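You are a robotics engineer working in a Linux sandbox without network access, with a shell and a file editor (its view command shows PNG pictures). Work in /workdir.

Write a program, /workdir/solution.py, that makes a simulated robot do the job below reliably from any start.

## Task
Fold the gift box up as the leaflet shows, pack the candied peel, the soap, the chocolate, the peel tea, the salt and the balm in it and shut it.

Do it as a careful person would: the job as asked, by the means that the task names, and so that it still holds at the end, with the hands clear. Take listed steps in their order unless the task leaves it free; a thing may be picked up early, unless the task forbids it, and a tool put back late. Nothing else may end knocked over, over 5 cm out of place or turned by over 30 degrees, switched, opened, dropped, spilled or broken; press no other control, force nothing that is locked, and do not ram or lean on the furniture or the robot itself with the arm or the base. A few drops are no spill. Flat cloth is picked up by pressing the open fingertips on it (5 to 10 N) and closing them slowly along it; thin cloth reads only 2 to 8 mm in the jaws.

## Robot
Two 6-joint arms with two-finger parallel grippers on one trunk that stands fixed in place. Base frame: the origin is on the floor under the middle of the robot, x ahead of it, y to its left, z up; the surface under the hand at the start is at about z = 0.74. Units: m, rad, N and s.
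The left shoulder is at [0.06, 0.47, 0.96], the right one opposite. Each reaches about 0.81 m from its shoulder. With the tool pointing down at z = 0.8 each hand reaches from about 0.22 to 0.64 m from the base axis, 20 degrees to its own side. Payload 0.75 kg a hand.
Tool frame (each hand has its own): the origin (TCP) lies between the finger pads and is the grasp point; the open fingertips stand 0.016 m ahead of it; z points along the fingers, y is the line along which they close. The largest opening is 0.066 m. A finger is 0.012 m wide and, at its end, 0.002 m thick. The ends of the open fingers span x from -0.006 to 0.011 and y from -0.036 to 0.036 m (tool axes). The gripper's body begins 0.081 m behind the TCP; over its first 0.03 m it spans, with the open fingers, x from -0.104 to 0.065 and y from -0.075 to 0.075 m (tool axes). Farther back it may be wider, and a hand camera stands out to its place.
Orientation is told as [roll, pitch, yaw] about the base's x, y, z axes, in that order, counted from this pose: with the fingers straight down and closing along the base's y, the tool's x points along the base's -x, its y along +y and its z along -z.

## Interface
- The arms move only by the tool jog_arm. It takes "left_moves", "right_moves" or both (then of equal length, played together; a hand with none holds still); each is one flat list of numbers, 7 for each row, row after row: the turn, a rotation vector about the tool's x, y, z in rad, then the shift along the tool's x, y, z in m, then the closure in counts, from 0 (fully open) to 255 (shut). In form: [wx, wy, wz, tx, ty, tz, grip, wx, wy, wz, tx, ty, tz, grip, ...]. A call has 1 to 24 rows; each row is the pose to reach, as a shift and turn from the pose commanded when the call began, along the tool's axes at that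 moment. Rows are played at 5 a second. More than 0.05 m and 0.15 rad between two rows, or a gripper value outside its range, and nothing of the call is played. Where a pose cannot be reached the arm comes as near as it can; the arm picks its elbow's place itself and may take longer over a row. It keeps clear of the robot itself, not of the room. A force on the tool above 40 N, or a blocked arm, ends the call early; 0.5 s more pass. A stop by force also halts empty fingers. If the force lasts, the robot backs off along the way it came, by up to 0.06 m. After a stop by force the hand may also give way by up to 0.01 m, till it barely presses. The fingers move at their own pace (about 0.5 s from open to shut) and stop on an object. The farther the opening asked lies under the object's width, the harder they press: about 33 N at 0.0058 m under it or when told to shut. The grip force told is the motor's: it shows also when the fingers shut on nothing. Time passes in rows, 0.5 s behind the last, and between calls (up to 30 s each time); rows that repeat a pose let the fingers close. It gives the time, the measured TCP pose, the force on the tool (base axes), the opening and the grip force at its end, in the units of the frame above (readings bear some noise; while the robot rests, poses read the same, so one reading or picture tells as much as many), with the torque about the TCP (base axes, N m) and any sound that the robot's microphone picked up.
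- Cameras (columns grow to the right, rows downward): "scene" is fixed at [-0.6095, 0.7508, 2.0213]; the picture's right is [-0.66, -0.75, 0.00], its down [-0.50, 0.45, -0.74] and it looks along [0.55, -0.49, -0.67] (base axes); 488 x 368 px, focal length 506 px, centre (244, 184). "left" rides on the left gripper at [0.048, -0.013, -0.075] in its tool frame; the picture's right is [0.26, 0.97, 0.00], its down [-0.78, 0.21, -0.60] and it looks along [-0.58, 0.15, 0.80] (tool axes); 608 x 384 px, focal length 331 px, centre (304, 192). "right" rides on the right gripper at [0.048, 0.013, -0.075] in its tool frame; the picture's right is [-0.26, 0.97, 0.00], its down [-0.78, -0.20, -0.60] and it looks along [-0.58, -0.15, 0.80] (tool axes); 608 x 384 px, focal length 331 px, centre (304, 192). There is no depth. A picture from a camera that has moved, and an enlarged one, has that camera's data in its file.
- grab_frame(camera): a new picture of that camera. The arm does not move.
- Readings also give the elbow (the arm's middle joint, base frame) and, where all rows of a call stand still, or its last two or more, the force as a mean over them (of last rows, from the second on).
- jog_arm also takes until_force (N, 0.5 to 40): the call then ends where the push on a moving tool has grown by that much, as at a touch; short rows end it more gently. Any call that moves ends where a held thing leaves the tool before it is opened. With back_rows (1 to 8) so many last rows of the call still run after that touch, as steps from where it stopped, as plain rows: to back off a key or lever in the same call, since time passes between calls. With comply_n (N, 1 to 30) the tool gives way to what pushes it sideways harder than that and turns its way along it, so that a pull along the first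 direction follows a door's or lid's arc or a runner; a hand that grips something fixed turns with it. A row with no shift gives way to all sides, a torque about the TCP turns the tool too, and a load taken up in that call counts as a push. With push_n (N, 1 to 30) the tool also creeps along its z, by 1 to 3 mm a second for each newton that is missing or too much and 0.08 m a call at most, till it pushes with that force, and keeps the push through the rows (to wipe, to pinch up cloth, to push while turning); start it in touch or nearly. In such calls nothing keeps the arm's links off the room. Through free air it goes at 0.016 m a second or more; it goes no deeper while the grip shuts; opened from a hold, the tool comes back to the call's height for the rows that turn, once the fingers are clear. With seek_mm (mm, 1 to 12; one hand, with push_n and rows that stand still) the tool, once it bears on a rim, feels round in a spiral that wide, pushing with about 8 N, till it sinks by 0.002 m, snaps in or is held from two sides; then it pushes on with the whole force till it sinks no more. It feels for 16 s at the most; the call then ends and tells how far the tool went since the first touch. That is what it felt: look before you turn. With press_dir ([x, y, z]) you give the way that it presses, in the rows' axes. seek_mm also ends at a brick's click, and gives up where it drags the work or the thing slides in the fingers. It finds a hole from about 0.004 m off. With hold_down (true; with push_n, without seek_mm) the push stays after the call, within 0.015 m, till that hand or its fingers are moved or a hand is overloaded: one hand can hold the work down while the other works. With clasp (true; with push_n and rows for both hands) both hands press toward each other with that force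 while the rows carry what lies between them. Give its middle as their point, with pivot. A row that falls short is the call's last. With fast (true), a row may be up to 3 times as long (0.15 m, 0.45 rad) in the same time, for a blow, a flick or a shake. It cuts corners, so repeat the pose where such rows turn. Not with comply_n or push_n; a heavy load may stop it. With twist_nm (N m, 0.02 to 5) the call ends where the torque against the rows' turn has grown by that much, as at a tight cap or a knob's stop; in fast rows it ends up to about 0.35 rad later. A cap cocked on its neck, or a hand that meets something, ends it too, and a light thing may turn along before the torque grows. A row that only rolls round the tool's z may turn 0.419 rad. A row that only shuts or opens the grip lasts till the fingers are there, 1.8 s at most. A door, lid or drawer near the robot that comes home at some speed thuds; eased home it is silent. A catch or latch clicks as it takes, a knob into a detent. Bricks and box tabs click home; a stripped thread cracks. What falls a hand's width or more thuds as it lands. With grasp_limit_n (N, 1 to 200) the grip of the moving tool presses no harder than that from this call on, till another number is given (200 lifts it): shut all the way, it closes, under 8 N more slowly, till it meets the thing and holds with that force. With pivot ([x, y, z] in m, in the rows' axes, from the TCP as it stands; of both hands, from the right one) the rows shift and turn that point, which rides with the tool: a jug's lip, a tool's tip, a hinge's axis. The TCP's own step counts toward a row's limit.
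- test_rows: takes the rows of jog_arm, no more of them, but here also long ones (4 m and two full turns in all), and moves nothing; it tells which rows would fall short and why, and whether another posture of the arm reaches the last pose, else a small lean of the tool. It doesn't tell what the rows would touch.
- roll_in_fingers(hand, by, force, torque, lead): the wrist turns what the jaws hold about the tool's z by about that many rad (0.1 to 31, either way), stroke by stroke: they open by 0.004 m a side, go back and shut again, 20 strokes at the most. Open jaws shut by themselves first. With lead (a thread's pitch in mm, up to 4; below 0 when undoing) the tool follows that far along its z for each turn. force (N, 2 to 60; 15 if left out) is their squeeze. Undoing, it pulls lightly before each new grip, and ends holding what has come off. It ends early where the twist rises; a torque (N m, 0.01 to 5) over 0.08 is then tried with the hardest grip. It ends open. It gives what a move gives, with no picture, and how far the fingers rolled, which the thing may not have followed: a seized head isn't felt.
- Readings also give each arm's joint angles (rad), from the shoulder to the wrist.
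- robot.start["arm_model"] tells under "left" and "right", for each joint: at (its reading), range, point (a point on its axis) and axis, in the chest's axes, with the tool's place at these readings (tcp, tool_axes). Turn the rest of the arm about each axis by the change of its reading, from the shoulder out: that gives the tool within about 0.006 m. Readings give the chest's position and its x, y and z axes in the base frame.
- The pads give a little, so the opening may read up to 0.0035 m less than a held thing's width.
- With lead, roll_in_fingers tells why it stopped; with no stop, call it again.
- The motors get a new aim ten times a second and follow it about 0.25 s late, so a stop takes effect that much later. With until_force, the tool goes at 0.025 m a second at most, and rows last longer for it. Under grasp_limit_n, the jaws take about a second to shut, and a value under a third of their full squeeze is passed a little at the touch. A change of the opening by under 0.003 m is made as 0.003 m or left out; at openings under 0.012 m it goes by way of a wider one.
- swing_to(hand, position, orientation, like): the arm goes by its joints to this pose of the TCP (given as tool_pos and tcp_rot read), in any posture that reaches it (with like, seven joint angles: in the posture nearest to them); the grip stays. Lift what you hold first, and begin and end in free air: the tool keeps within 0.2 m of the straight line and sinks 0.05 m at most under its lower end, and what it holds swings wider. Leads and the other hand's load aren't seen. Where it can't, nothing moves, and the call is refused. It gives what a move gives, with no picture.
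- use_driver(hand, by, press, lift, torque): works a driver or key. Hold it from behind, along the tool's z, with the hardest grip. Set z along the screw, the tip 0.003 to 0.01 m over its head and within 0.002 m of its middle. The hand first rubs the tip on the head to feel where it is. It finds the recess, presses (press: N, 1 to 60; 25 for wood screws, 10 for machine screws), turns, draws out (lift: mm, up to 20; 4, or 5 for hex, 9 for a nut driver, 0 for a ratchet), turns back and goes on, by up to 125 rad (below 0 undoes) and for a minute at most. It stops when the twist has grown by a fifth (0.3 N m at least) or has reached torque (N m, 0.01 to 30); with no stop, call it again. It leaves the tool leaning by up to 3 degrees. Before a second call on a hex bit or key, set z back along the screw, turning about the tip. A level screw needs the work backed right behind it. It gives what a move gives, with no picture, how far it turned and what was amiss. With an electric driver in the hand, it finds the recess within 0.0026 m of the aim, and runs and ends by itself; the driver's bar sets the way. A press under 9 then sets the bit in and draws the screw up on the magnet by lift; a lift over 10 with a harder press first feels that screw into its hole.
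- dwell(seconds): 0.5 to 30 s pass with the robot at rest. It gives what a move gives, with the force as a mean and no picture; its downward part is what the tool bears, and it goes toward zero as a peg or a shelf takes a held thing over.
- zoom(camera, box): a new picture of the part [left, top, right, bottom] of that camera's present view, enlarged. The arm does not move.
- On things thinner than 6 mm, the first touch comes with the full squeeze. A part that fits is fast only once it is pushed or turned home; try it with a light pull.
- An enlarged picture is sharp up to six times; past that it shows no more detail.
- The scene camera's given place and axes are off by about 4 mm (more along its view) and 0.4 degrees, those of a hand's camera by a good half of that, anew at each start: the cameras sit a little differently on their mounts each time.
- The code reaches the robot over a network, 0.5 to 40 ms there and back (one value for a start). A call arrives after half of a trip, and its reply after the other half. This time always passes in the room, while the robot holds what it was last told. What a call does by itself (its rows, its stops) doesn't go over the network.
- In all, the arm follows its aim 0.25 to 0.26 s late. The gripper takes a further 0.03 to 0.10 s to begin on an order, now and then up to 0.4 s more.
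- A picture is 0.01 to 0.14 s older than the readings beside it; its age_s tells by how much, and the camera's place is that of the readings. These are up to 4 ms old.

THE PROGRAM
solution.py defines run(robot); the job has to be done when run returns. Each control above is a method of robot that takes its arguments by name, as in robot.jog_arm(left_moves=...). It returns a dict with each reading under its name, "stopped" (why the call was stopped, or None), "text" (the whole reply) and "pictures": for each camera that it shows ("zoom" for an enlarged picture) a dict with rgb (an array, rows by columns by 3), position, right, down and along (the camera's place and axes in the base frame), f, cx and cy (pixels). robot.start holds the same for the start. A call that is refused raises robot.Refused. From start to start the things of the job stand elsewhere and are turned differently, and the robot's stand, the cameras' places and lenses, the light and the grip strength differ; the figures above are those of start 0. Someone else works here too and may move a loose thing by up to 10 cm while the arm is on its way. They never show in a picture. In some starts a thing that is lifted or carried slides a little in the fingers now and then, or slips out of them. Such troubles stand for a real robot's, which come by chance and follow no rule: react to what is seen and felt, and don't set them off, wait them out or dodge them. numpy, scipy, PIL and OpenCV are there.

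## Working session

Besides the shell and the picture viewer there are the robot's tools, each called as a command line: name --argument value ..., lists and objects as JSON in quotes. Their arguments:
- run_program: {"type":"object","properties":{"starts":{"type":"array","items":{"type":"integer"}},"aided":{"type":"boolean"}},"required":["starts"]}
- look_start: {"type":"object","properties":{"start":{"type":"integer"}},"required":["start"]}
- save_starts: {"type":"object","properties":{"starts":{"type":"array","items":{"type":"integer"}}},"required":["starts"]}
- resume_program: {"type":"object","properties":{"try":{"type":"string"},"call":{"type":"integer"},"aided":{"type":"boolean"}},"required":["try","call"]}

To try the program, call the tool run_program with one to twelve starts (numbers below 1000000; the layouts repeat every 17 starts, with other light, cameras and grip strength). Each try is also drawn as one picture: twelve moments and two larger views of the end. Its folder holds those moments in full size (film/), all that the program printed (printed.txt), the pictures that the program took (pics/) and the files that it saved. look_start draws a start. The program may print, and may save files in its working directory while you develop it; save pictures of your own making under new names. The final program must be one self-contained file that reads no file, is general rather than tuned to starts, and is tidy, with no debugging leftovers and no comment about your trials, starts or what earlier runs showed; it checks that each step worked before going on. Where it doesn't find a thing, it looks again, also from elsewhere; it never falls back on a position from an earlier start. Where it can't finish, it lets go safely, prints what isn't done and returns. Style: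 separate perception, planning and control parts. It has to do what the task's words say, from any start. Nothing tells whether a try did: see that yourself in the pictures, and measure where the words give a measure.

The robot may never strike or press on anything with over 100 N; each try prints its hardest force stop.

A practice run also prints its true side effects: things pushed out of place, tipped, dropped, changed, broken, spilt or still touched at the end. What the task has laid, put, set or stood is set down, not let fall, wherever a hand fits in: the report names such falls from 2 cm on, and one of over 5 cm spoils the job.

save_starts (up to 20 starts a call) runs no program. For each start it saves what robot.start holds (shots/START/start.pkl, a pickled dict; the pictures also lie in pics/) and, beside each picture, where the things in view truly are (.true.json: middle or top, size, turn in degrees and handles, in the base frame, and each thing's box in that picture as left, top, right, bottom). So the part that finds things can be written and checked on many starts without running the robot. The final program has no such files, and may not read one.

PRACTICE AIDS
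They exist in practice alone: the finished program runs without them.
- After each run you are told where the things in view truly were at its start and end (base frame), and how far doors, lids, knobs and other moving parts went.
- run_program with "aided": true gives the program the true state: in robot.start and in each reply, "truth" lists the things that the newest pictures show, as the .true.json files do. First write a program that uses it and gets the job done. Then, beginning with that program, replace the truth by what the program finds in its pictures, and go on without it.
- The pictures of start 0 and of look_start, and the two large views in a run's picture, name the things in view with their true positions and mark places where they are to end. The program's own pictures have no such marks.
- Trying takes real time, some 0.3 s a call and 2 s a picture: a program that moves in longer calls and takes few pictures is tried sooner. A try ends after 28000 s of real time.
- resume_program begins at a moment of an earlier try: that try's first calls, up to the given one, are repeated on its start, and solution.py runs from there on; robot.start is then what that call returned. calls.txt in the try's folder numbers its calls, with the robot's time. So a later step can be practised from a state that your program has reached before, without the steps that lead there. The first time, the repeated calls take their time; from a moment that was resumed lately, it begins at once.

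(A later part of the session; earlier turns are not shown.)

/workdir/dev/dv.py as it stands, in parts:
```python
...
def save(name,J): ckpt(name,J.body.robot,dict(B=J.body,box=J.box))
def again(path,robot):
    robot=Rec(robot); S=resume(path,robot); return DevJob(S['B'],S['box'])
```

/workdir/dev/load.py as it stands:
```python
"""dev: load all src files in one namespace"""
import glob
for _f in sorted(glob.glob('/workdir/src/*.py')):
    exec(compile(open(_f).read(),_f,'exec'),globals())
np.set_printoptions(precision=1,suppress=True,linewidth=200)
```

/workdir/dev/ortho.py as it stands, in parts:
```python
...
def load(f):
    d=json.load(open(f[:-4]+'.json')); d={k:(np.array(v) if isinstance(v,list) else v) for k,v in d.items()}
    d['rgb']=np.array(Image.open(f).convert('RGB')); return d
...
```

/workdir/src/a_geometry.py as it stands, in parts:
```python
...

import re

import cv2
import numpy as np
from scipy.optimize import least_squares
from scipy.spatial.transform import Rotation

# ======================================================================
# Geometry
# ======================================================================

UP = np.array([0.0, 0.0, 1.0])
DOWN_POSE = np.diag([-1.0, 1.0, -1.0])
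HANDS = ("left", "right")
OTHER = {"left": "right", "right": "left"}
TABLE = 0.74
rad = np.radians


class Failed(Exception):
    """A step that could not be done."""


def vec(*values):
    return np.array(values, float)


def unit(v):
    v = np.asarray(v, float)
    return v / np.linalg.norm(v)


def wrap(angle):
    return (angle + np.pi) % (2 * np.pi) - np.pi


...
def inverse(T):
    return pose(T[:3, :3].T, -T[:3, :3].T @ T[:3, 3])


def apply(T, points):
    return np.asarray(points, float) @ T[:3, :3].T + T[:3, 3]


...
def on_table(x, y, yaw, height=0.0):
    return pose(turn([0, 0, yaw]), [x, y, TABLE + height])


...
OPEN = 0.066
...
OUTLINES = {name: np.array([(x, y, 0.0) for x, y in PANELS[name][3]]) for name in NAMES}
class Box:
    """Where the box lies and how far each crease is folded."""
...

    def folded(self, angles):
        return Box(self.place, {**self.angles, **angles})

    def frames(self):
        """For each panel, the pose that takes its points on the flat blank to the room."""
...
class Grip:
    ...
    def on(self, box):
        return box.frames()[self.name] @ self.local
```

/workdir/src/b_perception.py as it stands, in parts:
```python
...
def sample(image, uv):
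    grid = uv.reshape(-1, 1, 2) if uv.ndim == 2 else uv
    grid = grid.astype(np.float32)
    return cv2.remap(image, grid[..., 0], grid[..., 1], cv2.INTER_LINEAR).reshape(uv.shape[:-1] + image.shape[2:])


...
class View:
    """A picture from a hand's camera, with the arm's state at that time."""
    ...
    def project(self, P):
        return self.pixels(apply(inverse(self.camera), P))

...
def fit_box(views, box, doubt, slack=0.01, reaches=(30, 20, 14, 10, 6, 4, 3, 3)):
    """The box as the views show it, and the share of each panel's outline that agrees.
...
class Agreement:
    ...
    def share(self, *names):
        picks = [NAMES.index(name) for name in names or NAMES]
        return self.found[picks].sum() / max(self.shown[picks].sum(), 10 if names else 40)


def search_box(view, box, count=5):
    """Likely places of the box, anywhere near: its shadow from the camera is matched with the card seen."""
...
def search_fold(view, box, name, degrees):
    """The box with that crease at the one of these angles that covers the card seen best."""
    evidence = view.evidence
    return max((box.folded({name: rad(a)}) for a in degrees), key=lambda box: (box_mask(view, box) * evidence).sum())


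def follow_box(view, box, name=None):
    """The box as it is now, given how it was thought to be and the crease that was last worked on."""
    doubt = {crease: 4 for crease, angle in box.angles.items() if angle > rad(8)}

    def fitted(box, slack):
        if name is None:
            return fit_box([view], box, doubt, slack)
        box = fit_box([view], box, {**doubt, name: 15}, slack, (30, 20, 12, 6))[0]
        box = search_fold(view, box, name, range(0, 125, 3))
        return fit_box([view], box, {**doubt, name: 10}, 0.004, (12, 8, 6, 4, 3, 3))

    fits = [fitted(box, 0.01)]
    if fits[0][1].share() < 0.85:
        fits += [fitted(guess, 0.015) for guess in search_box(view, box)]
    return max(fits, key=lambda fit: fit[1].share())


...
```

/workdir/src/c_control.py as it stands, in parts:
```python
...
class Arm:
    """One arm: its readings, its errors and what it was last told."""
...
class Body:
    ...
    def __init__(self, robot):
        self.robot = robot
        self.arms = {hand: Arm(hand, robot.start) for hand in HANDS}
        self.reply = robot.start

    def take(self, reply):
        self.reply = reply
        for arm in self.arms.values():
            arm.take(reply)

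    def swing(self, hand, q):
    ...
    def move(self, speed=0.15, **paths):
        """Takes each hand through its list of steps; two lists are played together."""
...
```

View /workdir/m.png

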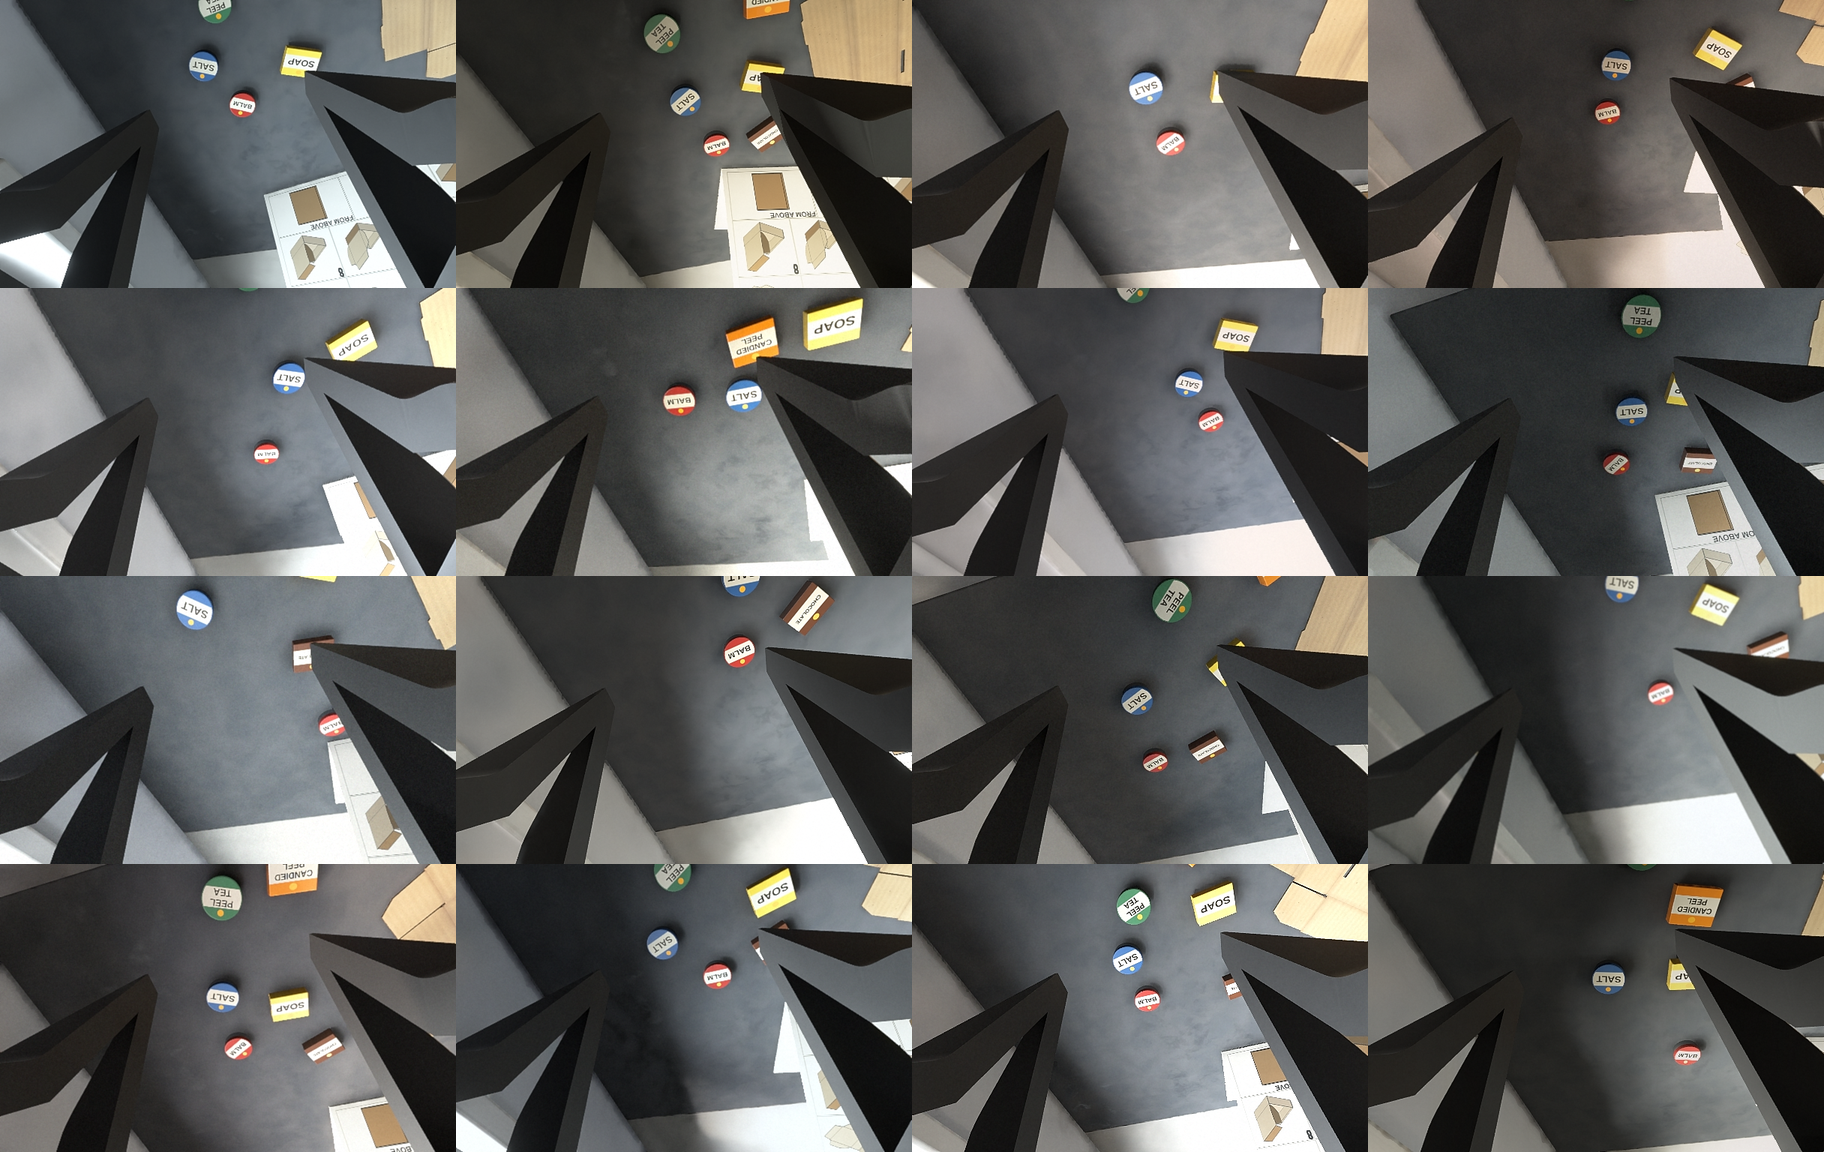

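```bash
cd /workdir && cat runs/062_start11/printed.txt | cut -c1-230; echo; cat runs/059_start11/printed.txt | cut -c1-230 | head -40; echo; cat runs/050_start11/printed.txt | cut -c1-260
```

```text
[1048]   half: w=0.8 sq=0 F=7 e=[3.9 2.2 0.9] | box [0.37, 0.023, 0.742] y-1 t0 RS=88.9 LS=89 RBE=90.1 FW=89.6 WT=78 IW=101.1 BW=90.5 LID=52.1 RW=90.3 LW=89.8 FLAP=52.8
CKPT half 1048
[1052]   off ridge: w=0.4 sq=0 F=3 e=[ 3.7 -0.1  3.5] | box [0.37, 0.018, 0.741] y-1 t0 RS=88.9 LS=89 RBE=90.1 FW=89.6 WT=78 IW=101.1 BW=90.4 LID=47.2 RW=90.3 LW=89.8 FLAP=52.8
[1057]   on lid: w=56.7 sq=0 F=4 e=[-0.1 -1.3  1.7] | box [0.37, 0.044, 0.741] y-1 t0 RS=88.9 LS=89 FW=89.6 WT=78 BW=90.4 LID=68.3 LW=89.8 FLAP=52.8
   shift -2.0
[1066]   backstop: w=56.9 sq=1 F=4 e=[-1.7 -1.  -0.5] | box [0.364, -0.001, 0.741] y-2 t0 LS=89 FW=89.6 WT=78 BW=88.6 LID=64.1 LW=89.7 FLAP=53.2
CKPT backstop 1066
   shift 1.1
[1070]   tuck 66 80: w=44.3 sq=1 F=9 e=[-0.3  0.4  1.3] | box [0.365, 0.014, 0.741] y-1 t0 LS=89 FW=89.6 WT=78 BW=86.5 LID=74.1 LW=89.7 FLAP=59.5
   shift 3.5
[1077]   tuck 67 106: w=35.9 sq=1 F=14 e=[ 6.8 -5.2  0. ] | box [0.37, 0.018, 0.741] y0 t0 RS=88.9 LS=89 FW=89.6 WT=78 IW=101.1 BW=86.1 LID=75.7 LW=89.7 FLAP=97.9
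[1081]   in: w=35.7 sq=1 F=5 e=[ 3.1 -2.6 -1.1] | box [0.368, 0.019, 0.742] y-1 t0 RS=88.9 LS=89 FW=89.6 WT=78 IW=101.1 BW=87 LID=83.6 LW=89.7 FLAP=100.9
CKPT tucked 1081
[1086]   down: w=60.5 sq=0 F=5 e=[-0.4  0.4  3. ] | box [0.368, 0.016, 0.741] y-1 t0 RS=89.4 LS=89.4 FW=89.6 WT=78 IW=101.1 BW=87.8 LID=93 LW=89.3 FLAP=86.8
[1090]   left off: w=60.5 sq=1 F=5 e=[-0.5  0.3  2.5] | box [0.368, 0.016, 0.741] y-1 t0 RS=89.4 LS=89.4 FW=89.6 WT=78 IW=101.1 BW=87.8 LID=93.2 LW=89.3 FLAP=86.6
CKPT down 1090
[1094]   right off: w=60.5 sq=0 F=5 e=[0.8 1.7 1.1] | box [0.368, 0.014, 0.741] y-1 t0 RS=89.5 LS=89.5 FW=89.6 WT=78 IW=101.1 BW=87.8 LID=93.6 RW=89.6 LW=89.3 FLAP=86.2
[1098]   wait 3: w=60.5 sq=0 F=4 e=[0.8 1.7 1.1] | box [0.368, 0.014, 0.741] y-1 t0 RS=89.5 LS=89.5 FW=89.6 WT=78 IW=101.1 BW=87.8 LID=93.6 RW=89.6 LW=89.3 FLAP=86.2
[1102]   wait 10: w=60.5 sq=0 F=4 e=[0.8 1.7 1.2] | box [0.368, 0.014, 0.741] y-1 t0 RS=89.5 LS=89.5 FW=89.6 WT=78 IW=101.1 BW=87.8 LID=93.6 RW=89.6 LW=89.3 FLAP=86.2
[1106]   wait 30: w=60.5 sq=0 F=5 e=[0.9 1.7 1.3] | box [0.368, 0.014, 0.741] y-1 t0 RS=89.5 LS=89.5 FW=89.6 WT=78 IW=101.1 BW=87.8 LID=93.6 RW=89.6 LW=89.3 FLAP=86.2

[933] lid flap 28: (411.9,59.9,7.5) RS=89 LS=88 RBE=76 LBE=74 RFE=90 LFE=90 FW=92 WT=60 IW=103 RW=91 LW=91 FLAP=23 sh=0.94 | box [0.413, 0.063, 0.742] y8 t0 LS=88.7 RBE=75.1 LBE=75.6 RW=90.3 LW=89.8 FLAP=24.4
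[948] lid flap 48: (412.2,60.0,7.5) RS=89 LS=88 RBE=76 LBE=74 RFE=90 LFE=90 FW=92 WT=60 IW=104 RW=91 LW=90 FLAP=54 sh=0.89 | box [0.413, 0.063, 0.742] y8 t0 LS=88.7 RBE=75.1 LBE=75.6 RW=90.3 LW=89.8 FLAP=53
[960] carried: (368.4,20.3,-0.2) RS=90 LS=89 RBE=76 LBE=74 RFE=90 LFE=90 FW=92 WT=77 IW=101 RW=92 LW=90 FLAP=53 sh=0.98 | box [0.369, 0.023, 0.742] y0 t0 LS=88.7 RBE=75.1 LBE=75.6 RW=90.3 LW=89.8 FLAP=53
[1004] ears: (369.5,21.7,-0.5) RS=90 LS=89 RBE=87 LBE=86 RFE=90 LFE=90 FW=91 WT=76 IW=101 RW=92 LW=90 FLAP=53 sh=0.95 | box [0.37, 0.024, 0.742] y0 t0 LS=89.1 RBE=86.5 LBE=87.6 WT=78.1 RW=90.3 LW=89.8
CKPT ears 1004
[1020] lift: (369.5,21.7,-0.5) RS=90 LS=89 RBE=87 LBE=86 RFE=90 LFE=90 FW=91 WT=76 IW=101 BW=5 LID=13 RW=92 LW=90 FLAP=53 sh=0.95 | box [0.37, 0.024, 0.741] y0 t0 RS=88.9 LS=89.1 RFE=89.6 LFE=89.6 FW=89.6 WT=78.1 IW=101 FLAP=53.1
[1036] push: (369.5,21.7,-0.5) RS=90 LS=89 RBE=87 LBE=86 RFE=90 LFE=90 FW=91 WT=76 IW=101 BW=5 LID=13 RW=92 LW=90 FLAP=53 sh=0.95 | box [0.371, 0.024, 0.741] y0 t0 RS=88.9 RFE=89.6 FW=89.6 WT=78 IW=101 BW=35.5 LID=11.6 RW=90.3
CKPT bw 1036
[1051]   half: w=59.0 sq=0 F=16 e=[4.5 2.4 2.1] | box [0.37, 0.024, 0.741] y-1 t0 RS=88.9 LS=89 RBE=90.2 RFE=89.7 FW=90.1 WT=78 IW=101.1 BW=90.5 LID=59.6 LW=89.8 FLAP=52.7
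CKPT half 1051
[1055]   off ridge: w=59.4 sq=1 F=10 e=[4.6 0.5 2.7] | box [0.37, 0.021, 0.741] y-1 t0 RS=88.9 LS=89 FW=89.6 WT=78 IW=101.1 BW=90.5 LID=59.3 RW=90.3 LW=89.8 FLAP=51.6
[1062]   tuck 64 80: w=0.0 sq=0 F=5 e=[-1.4  3.7  1.9] | box [0.366, 0.025, 0.741] y-1 t0 LS=89 FW=89.6 WT=78 IW=101.1 BW=88 LID=66.9 RW=90.3 LW=89.8 FLAP=73.9
[1069]   tuck 68 98: w=0.0 sq=0 F=7 e=[-1.8  3.3  0.6] | box [0.367, 0.023, 0.742] y0 t0 LS=89 FW=89.6 WT=78 IW=101.1 BW=85.5 LID=72 LW=89.8 FLAP=93.9
[1077]   tuck 73 104: w=0.0 sq=0 F=3 e=[-5.2  5.1  4.2] | box [0.368, 0.021, 0.741] y0 t0 RS=88.9 LS=89 FW=89.6 WT=78 IW=101.1 BW=85.6 LID=72.4 LW=89.7 FLAP=103.8
[1086]   tuck 78 102: w=0.0 sq=0 F=9 e=[-6.6  5.   0.6] | box [0.366, 0.022, 0.741] y0 t0 LS=89 FW=89.6 WT=78 IW=101.1 BW=85.5 LID=71.7 RW=90 LW=89.7 FLAP=93.6
CKPT tucked 1086
[1090]   over: w=54.0 sq=1 F=12 e=[ 5.6 -2.4 14.6] | box [0.374, 0.012, 0.741] y2 t0 LS=89 FW=89.6 WT=78 IW=101.1 BW=90.4 LID=43.2 RW=90 LW=89.7 FLAP=117
[1097]   down: w=54.0 sq=1 F=9 e=[ 5.5 -2.  12. ] | box [0.373, 0.012, 0.741] y1 t0 RS=88.9 LS=89 RBE=89.1 FW=89.6 WT=78 IW=101.1 BW=82.8 LID=57.6 RW=90 LW=89.7 FLAP=86.2
[1101]   left off: w=53.6 sq=0 F=9 e=[ 0.2 -0.7  0.9] | box [0.373, -0.007, 0.742] y1 t0 RS=88.9 LS=89 RBE=88.8 FW=89.6 WT=78 IW=101.1 BW=56.3 LID=45.4 RW=90 LW=89.7 FLAP=65.9
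CKPT down 1101
[1105]   right off: w=53.6 sq=0 F=9 e=[-0.  -0.7  0.9] | box [0.373, -0.007, 0.742] y1 t0 RS=88.9 RBE=88.8 LBE=89.1 FW=89.6 WT=78 IW=101.1 BW=56.2 LID=45.4 RW=90 LW=89.7 FLAP=65.9
[1109]   wait 3: w=53.6 sq=0 F=10 e=[-0.  -0.6  0.9] | box [0.373, -0.007, 0.742] y1 t0 RS=88.9 RBE=88.8 LBE=89.1 FW=89.6 WT=78 IW=101.1 BW=56.2 LID=45.4 RW=90 LW=89.7 FLAP=65.9
[1113]   wait 10: w=53.6 sq=0 F=10 e=[-0.  -0.6  0.9] | box [0.373, -0.007, 0.742] y1 t0 RS=88.9 RBE=88.8 LBE=89.1 FW=89.6 WT=78 IW=101.1 BW=56.2 LID=45.4 RW=90 LW=89.7 FLAP=65.9
[1117]   wait 30: w=53.6 sq=0 F=10 e=[-0.  -0.6  0.9] | box [0.373, -0.007, 0.742] y1 t0 RS=88.9 RBE=88.8 LBE=89.1 FW=89.6 WT=77.9 IW=101.2 BW=56.2 LID=45.3 RW=90 LW=89.7 FLAP=65.9

  STOP 733 stopped in row 2 (left hand): the force on the tool passed its limit at 40 N (the readings are from after the stop); the commanded pose is now the measured one
   cheat left lid wing -3 0.2
[753] left lid wing 27: (414.8,67.9,4.6) RS=90 LS=89 RBE=77 LBE=75 RFE=90 LFE=90 FW=91 WT=75 IW=98 sh=0.99 | box [0.417, 0.07, 0.742] y5 t0 LS=88.8 RBE=75.1 LBE=75.6
  STOP 766 stopped in row 2 (left hand): the force on the tool passed its limit at 40 N (the readings are from after the stop); the commanded pose is now the measured one
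   cheat left lid wing 4 8.5
[785] left lid wing 27: (415.9,67.6,4.6) RS=90 LS=89 RBE=77 LBE=75 RFE=90 LFE=90 FW=90 WT=68 IW=99 LW=8 sh=0.94 | box [0.417, 0.069, 0.742] y5 t0 LS=88.8 RBE=75.1 LBE=75.6 LW=8.5
[802] left lid wing 34: (415.9,67.2,4.5) RS=89 LS=89 RBE=77 LBE=75 RFE=90 LFE=90 FW=91 WT=63 IW=101 LW=38 sh=0.99 | box [0.417, 0.069, 0.742] y5 t0 LS=88.8 RBE=75.1 LBE=75.6 LW=35.1
   cheat left lid wing 80 90.0
[821] left lid wing 95: (418.8,65.5,4.1) RS=90 LS=89 RBE=77 LBE=75 RFE=90 LFE=90 FW=91 WT=60 IW=102 LW=90 sh=1.00 | box [0.42, 0.067, 0.742] y4 t0 LS=88.8 RBE=75.1 LBE=75.6 LW=90
CKPT lw 821
[843] right lid wing 27: (419.6,64.4,4.6) RS=90 LS=89 RBE=78 LBE=75 RFE=90 LFE=90 FW=91 WT=60 IW=102 RW=2 LW=92 sh=0.96 | box [0.42, 0.067, 0.742] y5 t0 LS=88.8 RBE=75.1 LBE=75.6 RW=3.2 LW=90
[869] right lid wing 27: (414.8,62.0,6.8) RS=90 LS=88 RBE=78 LBE=74 RFE=90 LFE=90 FW=91 WT=60 IW=102 RW=15 LW=92 sh=0.95 | box [0.415, 0.064, 0.742] y7 t0 RS=88.7 RBE=75.1 LBE=75.6 RW=16.8 LW=89.9
   cheat right lid wing 28 38.0
   cheat right back ear 78 75.1
[887] right lid wing 39: (412.9,61.3,7.5) RS=90 LS=88 RBE=75 LBE=74 RFE=90 LFE=90 FW=91 WT=60 IW=102 RW=38 LW=92 sh=0.98 | box [0.413, 0.064, 0.742] y7 t0 LS=88.7 RBE=75.1 LBE=75.6 RW=38 LW=89.8
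[906] right lid wing 94: (411.5,60.5,7.7) RS=90 LS=88 RBE=75 LBE=74 RFE=90 LFE=90 FW=91 WT=59 IW=103 RW=92 LW=92 sh=0.97 | box [0.412, 0.063, 0.742] y8 t0 LS=88.7 RBE=75.1 LBE=75.6 RW=90.3 LW=89.8
CKPT rw 906
[933] lid flap 27: (412.3,59.9,7.5) RS=89 LS=88 RBE=76 LBE=74 RFE=90 LFE=90 FW=92 WT=60 IW=103 RW=91 LW=92 FLAP=25 sh=0.93 | box [0.413, 0.062, 0.742] y8 t0 LS=88.7 RBE=75.1 LBE=75.6 RW=90.3 LW=89.8 FLAP=25.6
[951] lid flap 50: (412.8,60.0,7.5) RS=90 LS=88 RBE=76 LBE=74 RFE=90 LFE=90 FW=92 WT=60 IW=104 RW=91 LW=89 FLAP=58 sh=0.89 | box [0.413, 0.063, 0.742] y8 t0 LS=88.7 RBE=75.1 LBE=75.6 RW=90.3 LW=89.8 FLAP=57.4
[971] lid flap 98: (413.4,58.9,7.5) RS=89 LS=88 RBE=76 LBE=74 RFE=90 LFE=90 FW=92 WT=60 IW=104 RW=91 LW=89 FLAP=94 sh=0.92 | box [0.415, 0.061, 0.742] y8 t0 LS=88.7 RBE=75.1 LBE=75.6 RW=90.3 LW=89.8 FLAP=93.7
CKPT flap 971
```

```bash
cd /workdir && cat > dev/an_items.py <<'E'
import sys; sys.path.insert(0,'/workdir/dev')
from dv import *
import glob
names=['candied peel','soap','chocolate','peel tea','salt','balm']
best={n:[] for n in names}
for i in range(17):
    S=pickle.load(open(f'/workdir/shots/{i}/start.pkl','rb')); pic=S['pictures']['right']
    t=json.load(open(f'/workdir/shots/{i}/pics/000_right.true.json')); t=t if isinstance(t,list) else t.get('things',t)
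    arm=Arm('right',S); v=View(pic,'right',arm.told_mount,OPEN,arm.errors)
    for x in t:
        if x['name'] in best:
            g=np.stack(np.meshgrid(np.arange(-90,90),np.arange(-90,90)),-1)*0.0005
            F=on_table(*x['centre'][:2],rad(x['yaw']),x['size'][2])
            uv=v.project(apply(F,np.concatenate([g*[1,-1],np.zeros((180,180,1))],-1)))
            vis=sample(1-v.hidden,uv)[40:140,40:140].mean()
            if vis>0.9: best[x['name']].append((i,sample(v.rgb,uv)))
W=np.zeros((180*6,180*9,3),np.uint8)
for r,n in enumerate(names):
    for c,(i,im) in enumerate(best[n][:9]): W[r*180:r*180+180,c*180:c*180+180]=im
Image.fromarray(W).save('/workdir/m.png')
E
python3 dev/an_items.py
```

```text
(no output)
```

View /workdir/m.png

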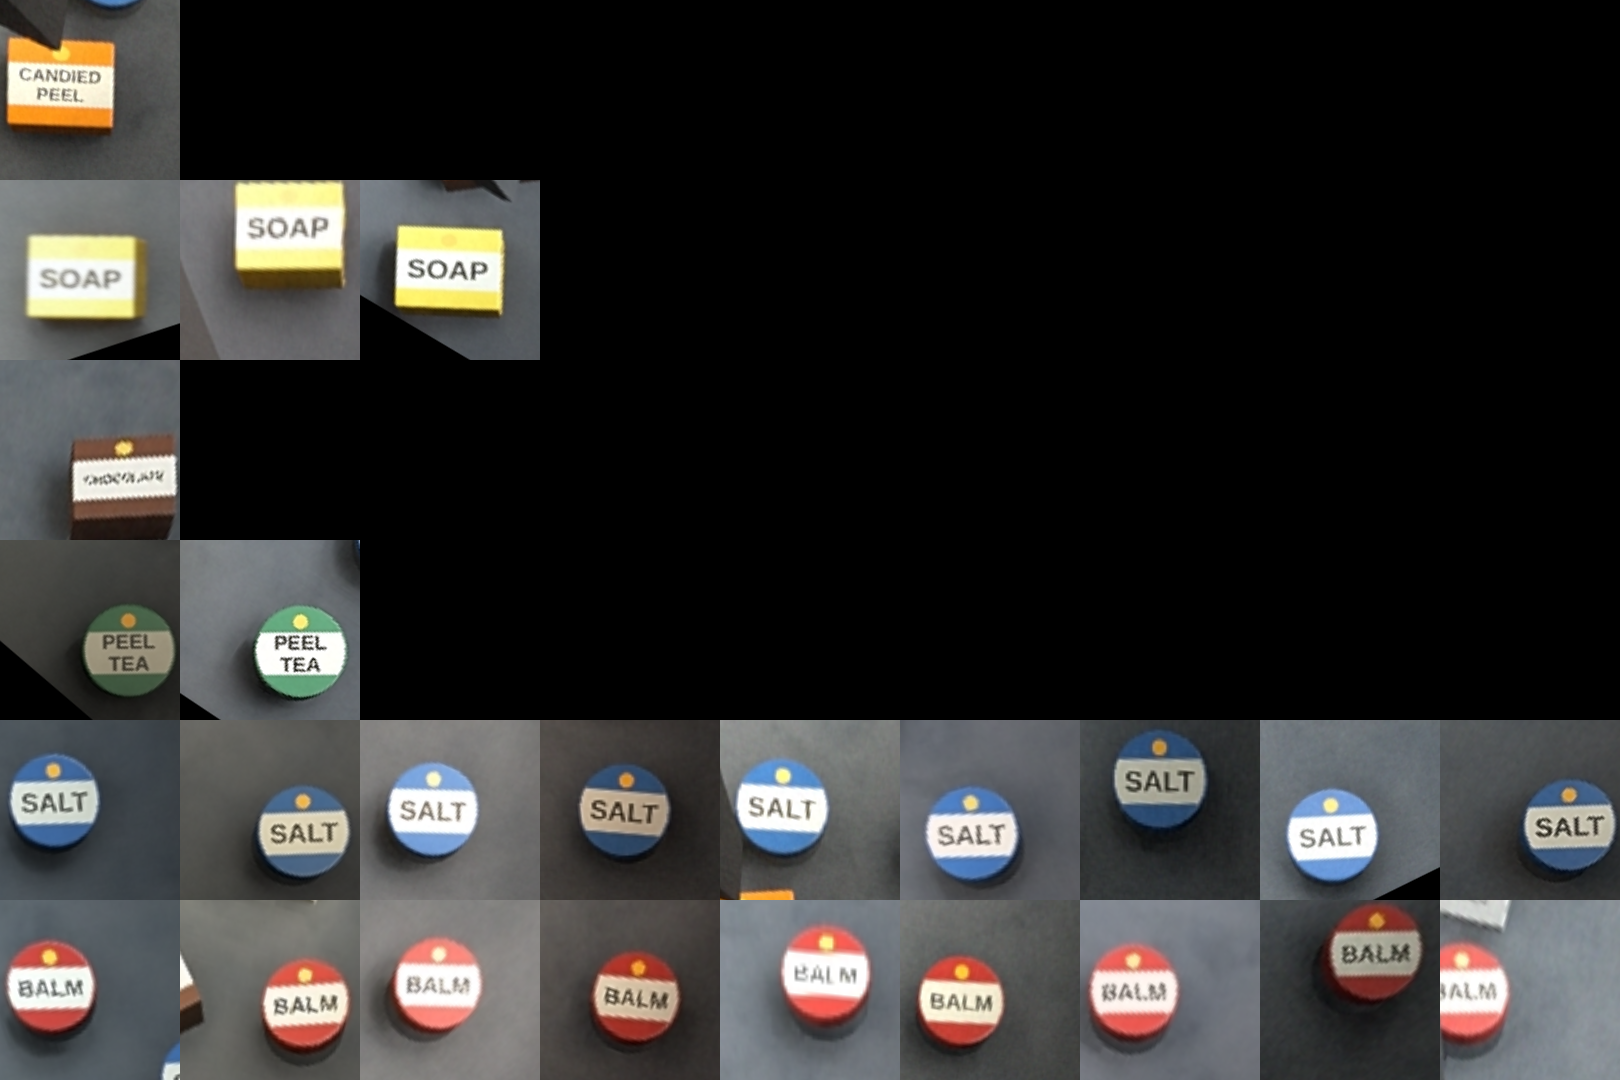

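```bash
cd /workdir && cp -r src src_v2 && python3 - <<'E'
import re
p='src/a_geometry.py'; s=open(p).read()
s=s.replace('import re\n\nimport cv2','import re\nfrom collections import namedtuple\nfrom contextlib import contextmanager\n\nimport cv2')
s=s.replace('''    """A step that could not be done."""
''','''    """A step that could not be done."""


class Missed(Failed):
    """An attempt that went wrong and may be made again."""
''')
s=s.replace('''    def folded(self, angles):
        return Box(self.place, {**self.angles, **angles})
''','''    def fold(self, *names):
        """The sum of those creases' folds, in degrees."""
        return np.degrees(sum(self.angles[name] for name in names))

    def folded(self, angles):
        return Box(self.place, {**self.angles, **angles})

    def moved(self, shift):
        return Box(self.place + [*shift[:2], 0], self.angles)

    def local(self, point):
        return apply(inverse(self.frame), point)

    def corners(self):
        return np.vstack([apply(frame, OUTLINES[name]) for name, frame in self.frames().items()])
''')
s+='''

# ======================================================================
# The gifts: each has a white label band across its coloured top
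# ======================================================================

Kind = namedtuple("Kind", "hue shade length width")
GIFTS = {"candied peel": Kind(28, 0.95, 0.052, 0.042), "soap": Kind(54, 0.95, 0.052, 0.040),
         "chocolate": Kind(12, 0.45, 0.052, 0.042), "peel tea": Kind(145, 0.65, 0.046, 0.046),
         "salt": Kind(215, 0.8, 0.046, 0.046), "balm": Kind(0, 0.9, 0.044, 0.044)}
GIFT_HEIGHT = 0.0177


class Gift(namedtuple("Gift", "name foot along")):
    """A gift with the middle of its underside and the level direction of its label."""

    @property
    def kind(self):
        return GIFTS[self.name]

    @property
    def round(self):
        return self.kind.length == self.kind.width
'''
open(p,'w').write(s)

p='src/b_perception.py'; s=open(p).read()
s=s.replace('''def follow_box(view, box, name=None):
    """The box as it is now, given how it was thought to be and the crease that was last worked on."""
    doubt = {crease: 4 for crease, angle in box.angles.items() if angle > rad(8)}

    def fitted(box, slack):
        if name is None:
            return fit_box([view], box, doubt, slack)
        box = fit_box([view], box, {**doubt, name: 15}, slack, (30, 20, 12, 6))[0]
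        box = search_fold(view, box, name, range(0, 125, 3))
        return fit_box([view], box, {**doubt, name: 10}, 0.004, (12, 8, 6, 4, 3, 3))

    fits = [fitted(box, 0.01)]
    if fits[0][1].share() < 0.85:
        fits += [fitted(guess, 0.015) for guess in search_box(view, box)]
    return max(fits, key=lambda fit: fit[1].share())
''','''def follow_box(view, box, names=(), firm=()):
    """The box as it is now, given how it was thought to be, the creases last worked on and those that cannot move."""
    doubt = {crease: 4 for crease, angle in box.angles.items() if angle > rad(8)} | dict.fromkeys(firm, 0.01)

    def fitted(box, slack):
        if not names:
            return fit_box([view], box, doubt, slack)
        box = fit_box([view], box, doubt | dict.fromkeys(names, 15), slack, (30, 20, 12, 6))[0]
        guesses = [box]
        for name in names:
            guesses.append(search_fold(view, guesses[-1], name, range(0, 125, 3)))
        fits = [fit_box([view], guess, doubt | dict.fromkeys(names, 10), 0.004, (12, 8, 6, 4, 3, 3))
                for guess in (guesses[0], guesses[-1])]
        return max(fits, key=lambda fit: fit[1].found.sum() - 0.5 * fit[1].shown.sum())

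    fits = [fitted(box, 0.01)]
    if fits[0][1].share() < 0.85:
        fits += [fitted(guess, 0.015) for guess in search_box(view, box)]
    return max(fits, key=lambda fit: fit[1].share())


def find_gifts(view, middle, half):
    """The gifts within `half` of a point, standing at its height, by their names."""
    cell, top = 0.001, middle[2] + GIFT_HEIGHT
    steps = np.arange(-half - 0.04, half + 0.04, cell)
    points = np.stack(np.broadcast_arrays(middle[0] + steps[None], middle[1] + steps[:, None], top), -1)
    uv = view.project(points)
    rgb, seen = sample(view.rgb.astype(np.float32), uv), sample(1 - view.hidden, uv) > 0.99
    white = cv2.GaussianBlur(rgb.min(2) * seen, (0, 0), 0.7)
    white = cv2.morphologyEx(white, cv2.MORPH_CLOSE, cv2.getStructuringElement(cv2.MORPH_ELLIPSE, (7, 7)))
    bands = white > 0.78 * cv2.dilate(white, np.ones((21, 21), np.uint8))
    found = []
    for outline in cv2.findContours(bands.astype(np.uint8), cv2.RETR_LIST, cv2.CHAIN_APPROX_NONE)[0]:
        m = cv2.moments(cv2.convexHull(outline))
        if not 550 < m["m00"] < 1300:
            continue
        centre = vec(m["m10"], m["m01"]) / m["m00"]
        along = np.linalg.eigh([[m["mu20"], m["mu11"]], [m["mu11"], m["mu02"]]])[1][:, 1]
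        axes = np.array([along, [-along[1], along[0]]])
        length, width = np.ptp((outline[:, 0] - centre) @ axes.T, axis=0) + 1

        def colour(xs, ys):
            return sample(rgb, centre + np.array([(x, y) for x in xs for y in ys], float) @ axes)

        paper = np.percentile(colour(range(-18, 19, 3), range(-7, 8, 2)), 75, axis=0) + 1
        flanks = [np.median(colour((-13, -11, -9, -7, 7, 9, 11, 13), side * vec(13, 14.5, 16)), axis=0) / paper
                  for side in (1, -1)]
        hues, tints, shades = cv2.cvtColor(np.float32([flanks]), cv2.COLOR_RGB2HSV)[0].T
        if tints.min() < 0.2 or not 14 < width < 26:
            continue
        for name, kind in GIFTS.items():
            misfit = np.r_[np.degrees(wrap(rad(hues - kind.hue))) / (15 if kind.hue < 90 else 30),
                           (shades - kind.shade) / 0.25, (length * cell - kind.length) / 0.003]
            foot = middle + [*(steps[0] + centre * cell), 0]
            found.append((misfit @ misfit, Gift(name, foot, vec(*along, 0))))
    gifts = {}
    for misfit, gift in sorted(found, key=lambda item: item[0]):
        if misfit < 9 and gift.name not in gifts and all(np.any(gift.foot != g.foot) for g in gifts.values()):
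            gifts[gift.name] = gift
    return gifts
''')
open(p,'w').write(s)

p='src/c_control.py'; s=open(p).read()
s=s.replace('''        self.reply = robot.start

    def take(self, reply):
        self.reply = reply
''','''        self.reply = robot.start
        self.clicks = 0

    def take(self, reply):
        self.reply = reply
        self.clicks += str(reply.get("heard")).count("click")
''')
open(p,'w').write(s)
E
cat > dev/an_det.py <<'E'
import sys; sys.path.insert(0,'/workdir/dev')
from dv import *
import time
for i in range(17):
    S=pickle.load(open(f'/workdir/shots/{i}/start.pkl','rb')); pic=S['pictures']['right']
    t=json.load(open(f'/workdir/shots/{i}/pics/000_right.true.json')); t=t if isinstance(t,list) else t.get('things',t)
    arm=Arm('right',S); v=View(pic,'right',arm.told_mount,OPEN,arm.errors); T={x['name']:x for x in t}
    t0=time.time(); G=find_gifts(v,vec(0.48,-0.2,TABLE),0.3)
    print(i,f'{time.time()-t0:.2f}',' '.join(f"{n[:4]}{(g.foot[:2]-T[n]['centre'][:2])*1000 if n in T else '??'+str(g.foot*1000)}" for n,g in G.items()),'| missing',[n[:4] for n in T if n in GIFTS and n not in G])
E
python3 dev/an_det.py; python3 --version
```

```text
0 0.10 balm[10.7 16.6] salt[12.1 14. ] | missing ['cand', 'soap', 'choc', 'peel']
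1 0.07 salt[ -2.2 -20.2] peel[ -1.2 -22.3] balm[ -6.2 -18.2] | missing ['cand', 'soap', 'choc']
2 0.08  | missing ['cand', 'soap', 'choc', 'peel', 'salt', 'balm']
3 0.07 salt[0.3 3.4] balm[-3.9 -3.1] | missing ['cand', 'soap', 'choc', 'peel']
4 0.07 balm[ 6.4 -8.4] salt[ 6.6 -5.9] | missing ['cand', 'soap', 'choc', 'peel']
5 0.07 salt[ 1.2 13.7] cand[ 0.1 12.6] balm[-4.9 15.3] soap[ 2.8 20.7] | missing ['choc', 'peel']
6 0.06 salt[-5.8 14.3] balm[-6.7 16.9] | missing ['cand', 'soap', 'choc', 'peel']
7 0.08 salt[15.4  3.1] peel[10.8  2.9] balm[21.7  1.1] choc[23.8  4.6] | missing ['cand', 'soap']
8 0.06 salt[-4.1 15.3] | missing ['cand', 'soap', 'choc', 'peel', 'balm']
9 0.06 balm[-1.3 -7.8] choc[-9.5 -7.8] | missing ['cand', 'soap', 'peel', 'salt']
10 0.05 salt[  1.3 -21.3] choc[ -7.1 -21.3] balm[ -0.2 -19.9] peel[  0.3 -22.7] | missing ['cand', 'soap']
11 0.05 soap[-0.6  7. ] balm[-2.7  3.6] | missing ['cand', 'choc', 'peel', 'salt']
12 0.06 salt[ 19.2 -10.6] peel[14.5 -8.4] soap[ 21.3 -10. ] balm[ 27.5 -14.5] | missing ['cand', 'choc']
13 0.05 soap[0.1 1. ] balm[-4.6 -2.3] salt[-6.4  1.2] peel[-0.9 -1.3] | missing ['cand', 'choc']
14 0.06 soap[ 3.5 -5.7] salt[ 4.6 -7.7] | missing ['cand', 'choc', 'peel', 'balm']
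15 0.11 peel[ -5.9 -18.2] salt[ -6.  -17.9] soap[ -8.1 -19.4] balm[ -8.5 -17.4] | missing ['cand', 'choc']
16 0.13 cand[ 1.6 -1.9] salt[ 3.2 -1.1] | missing ['soap', 'choc', 'peel', 'balm']
Python 3.13.15
```

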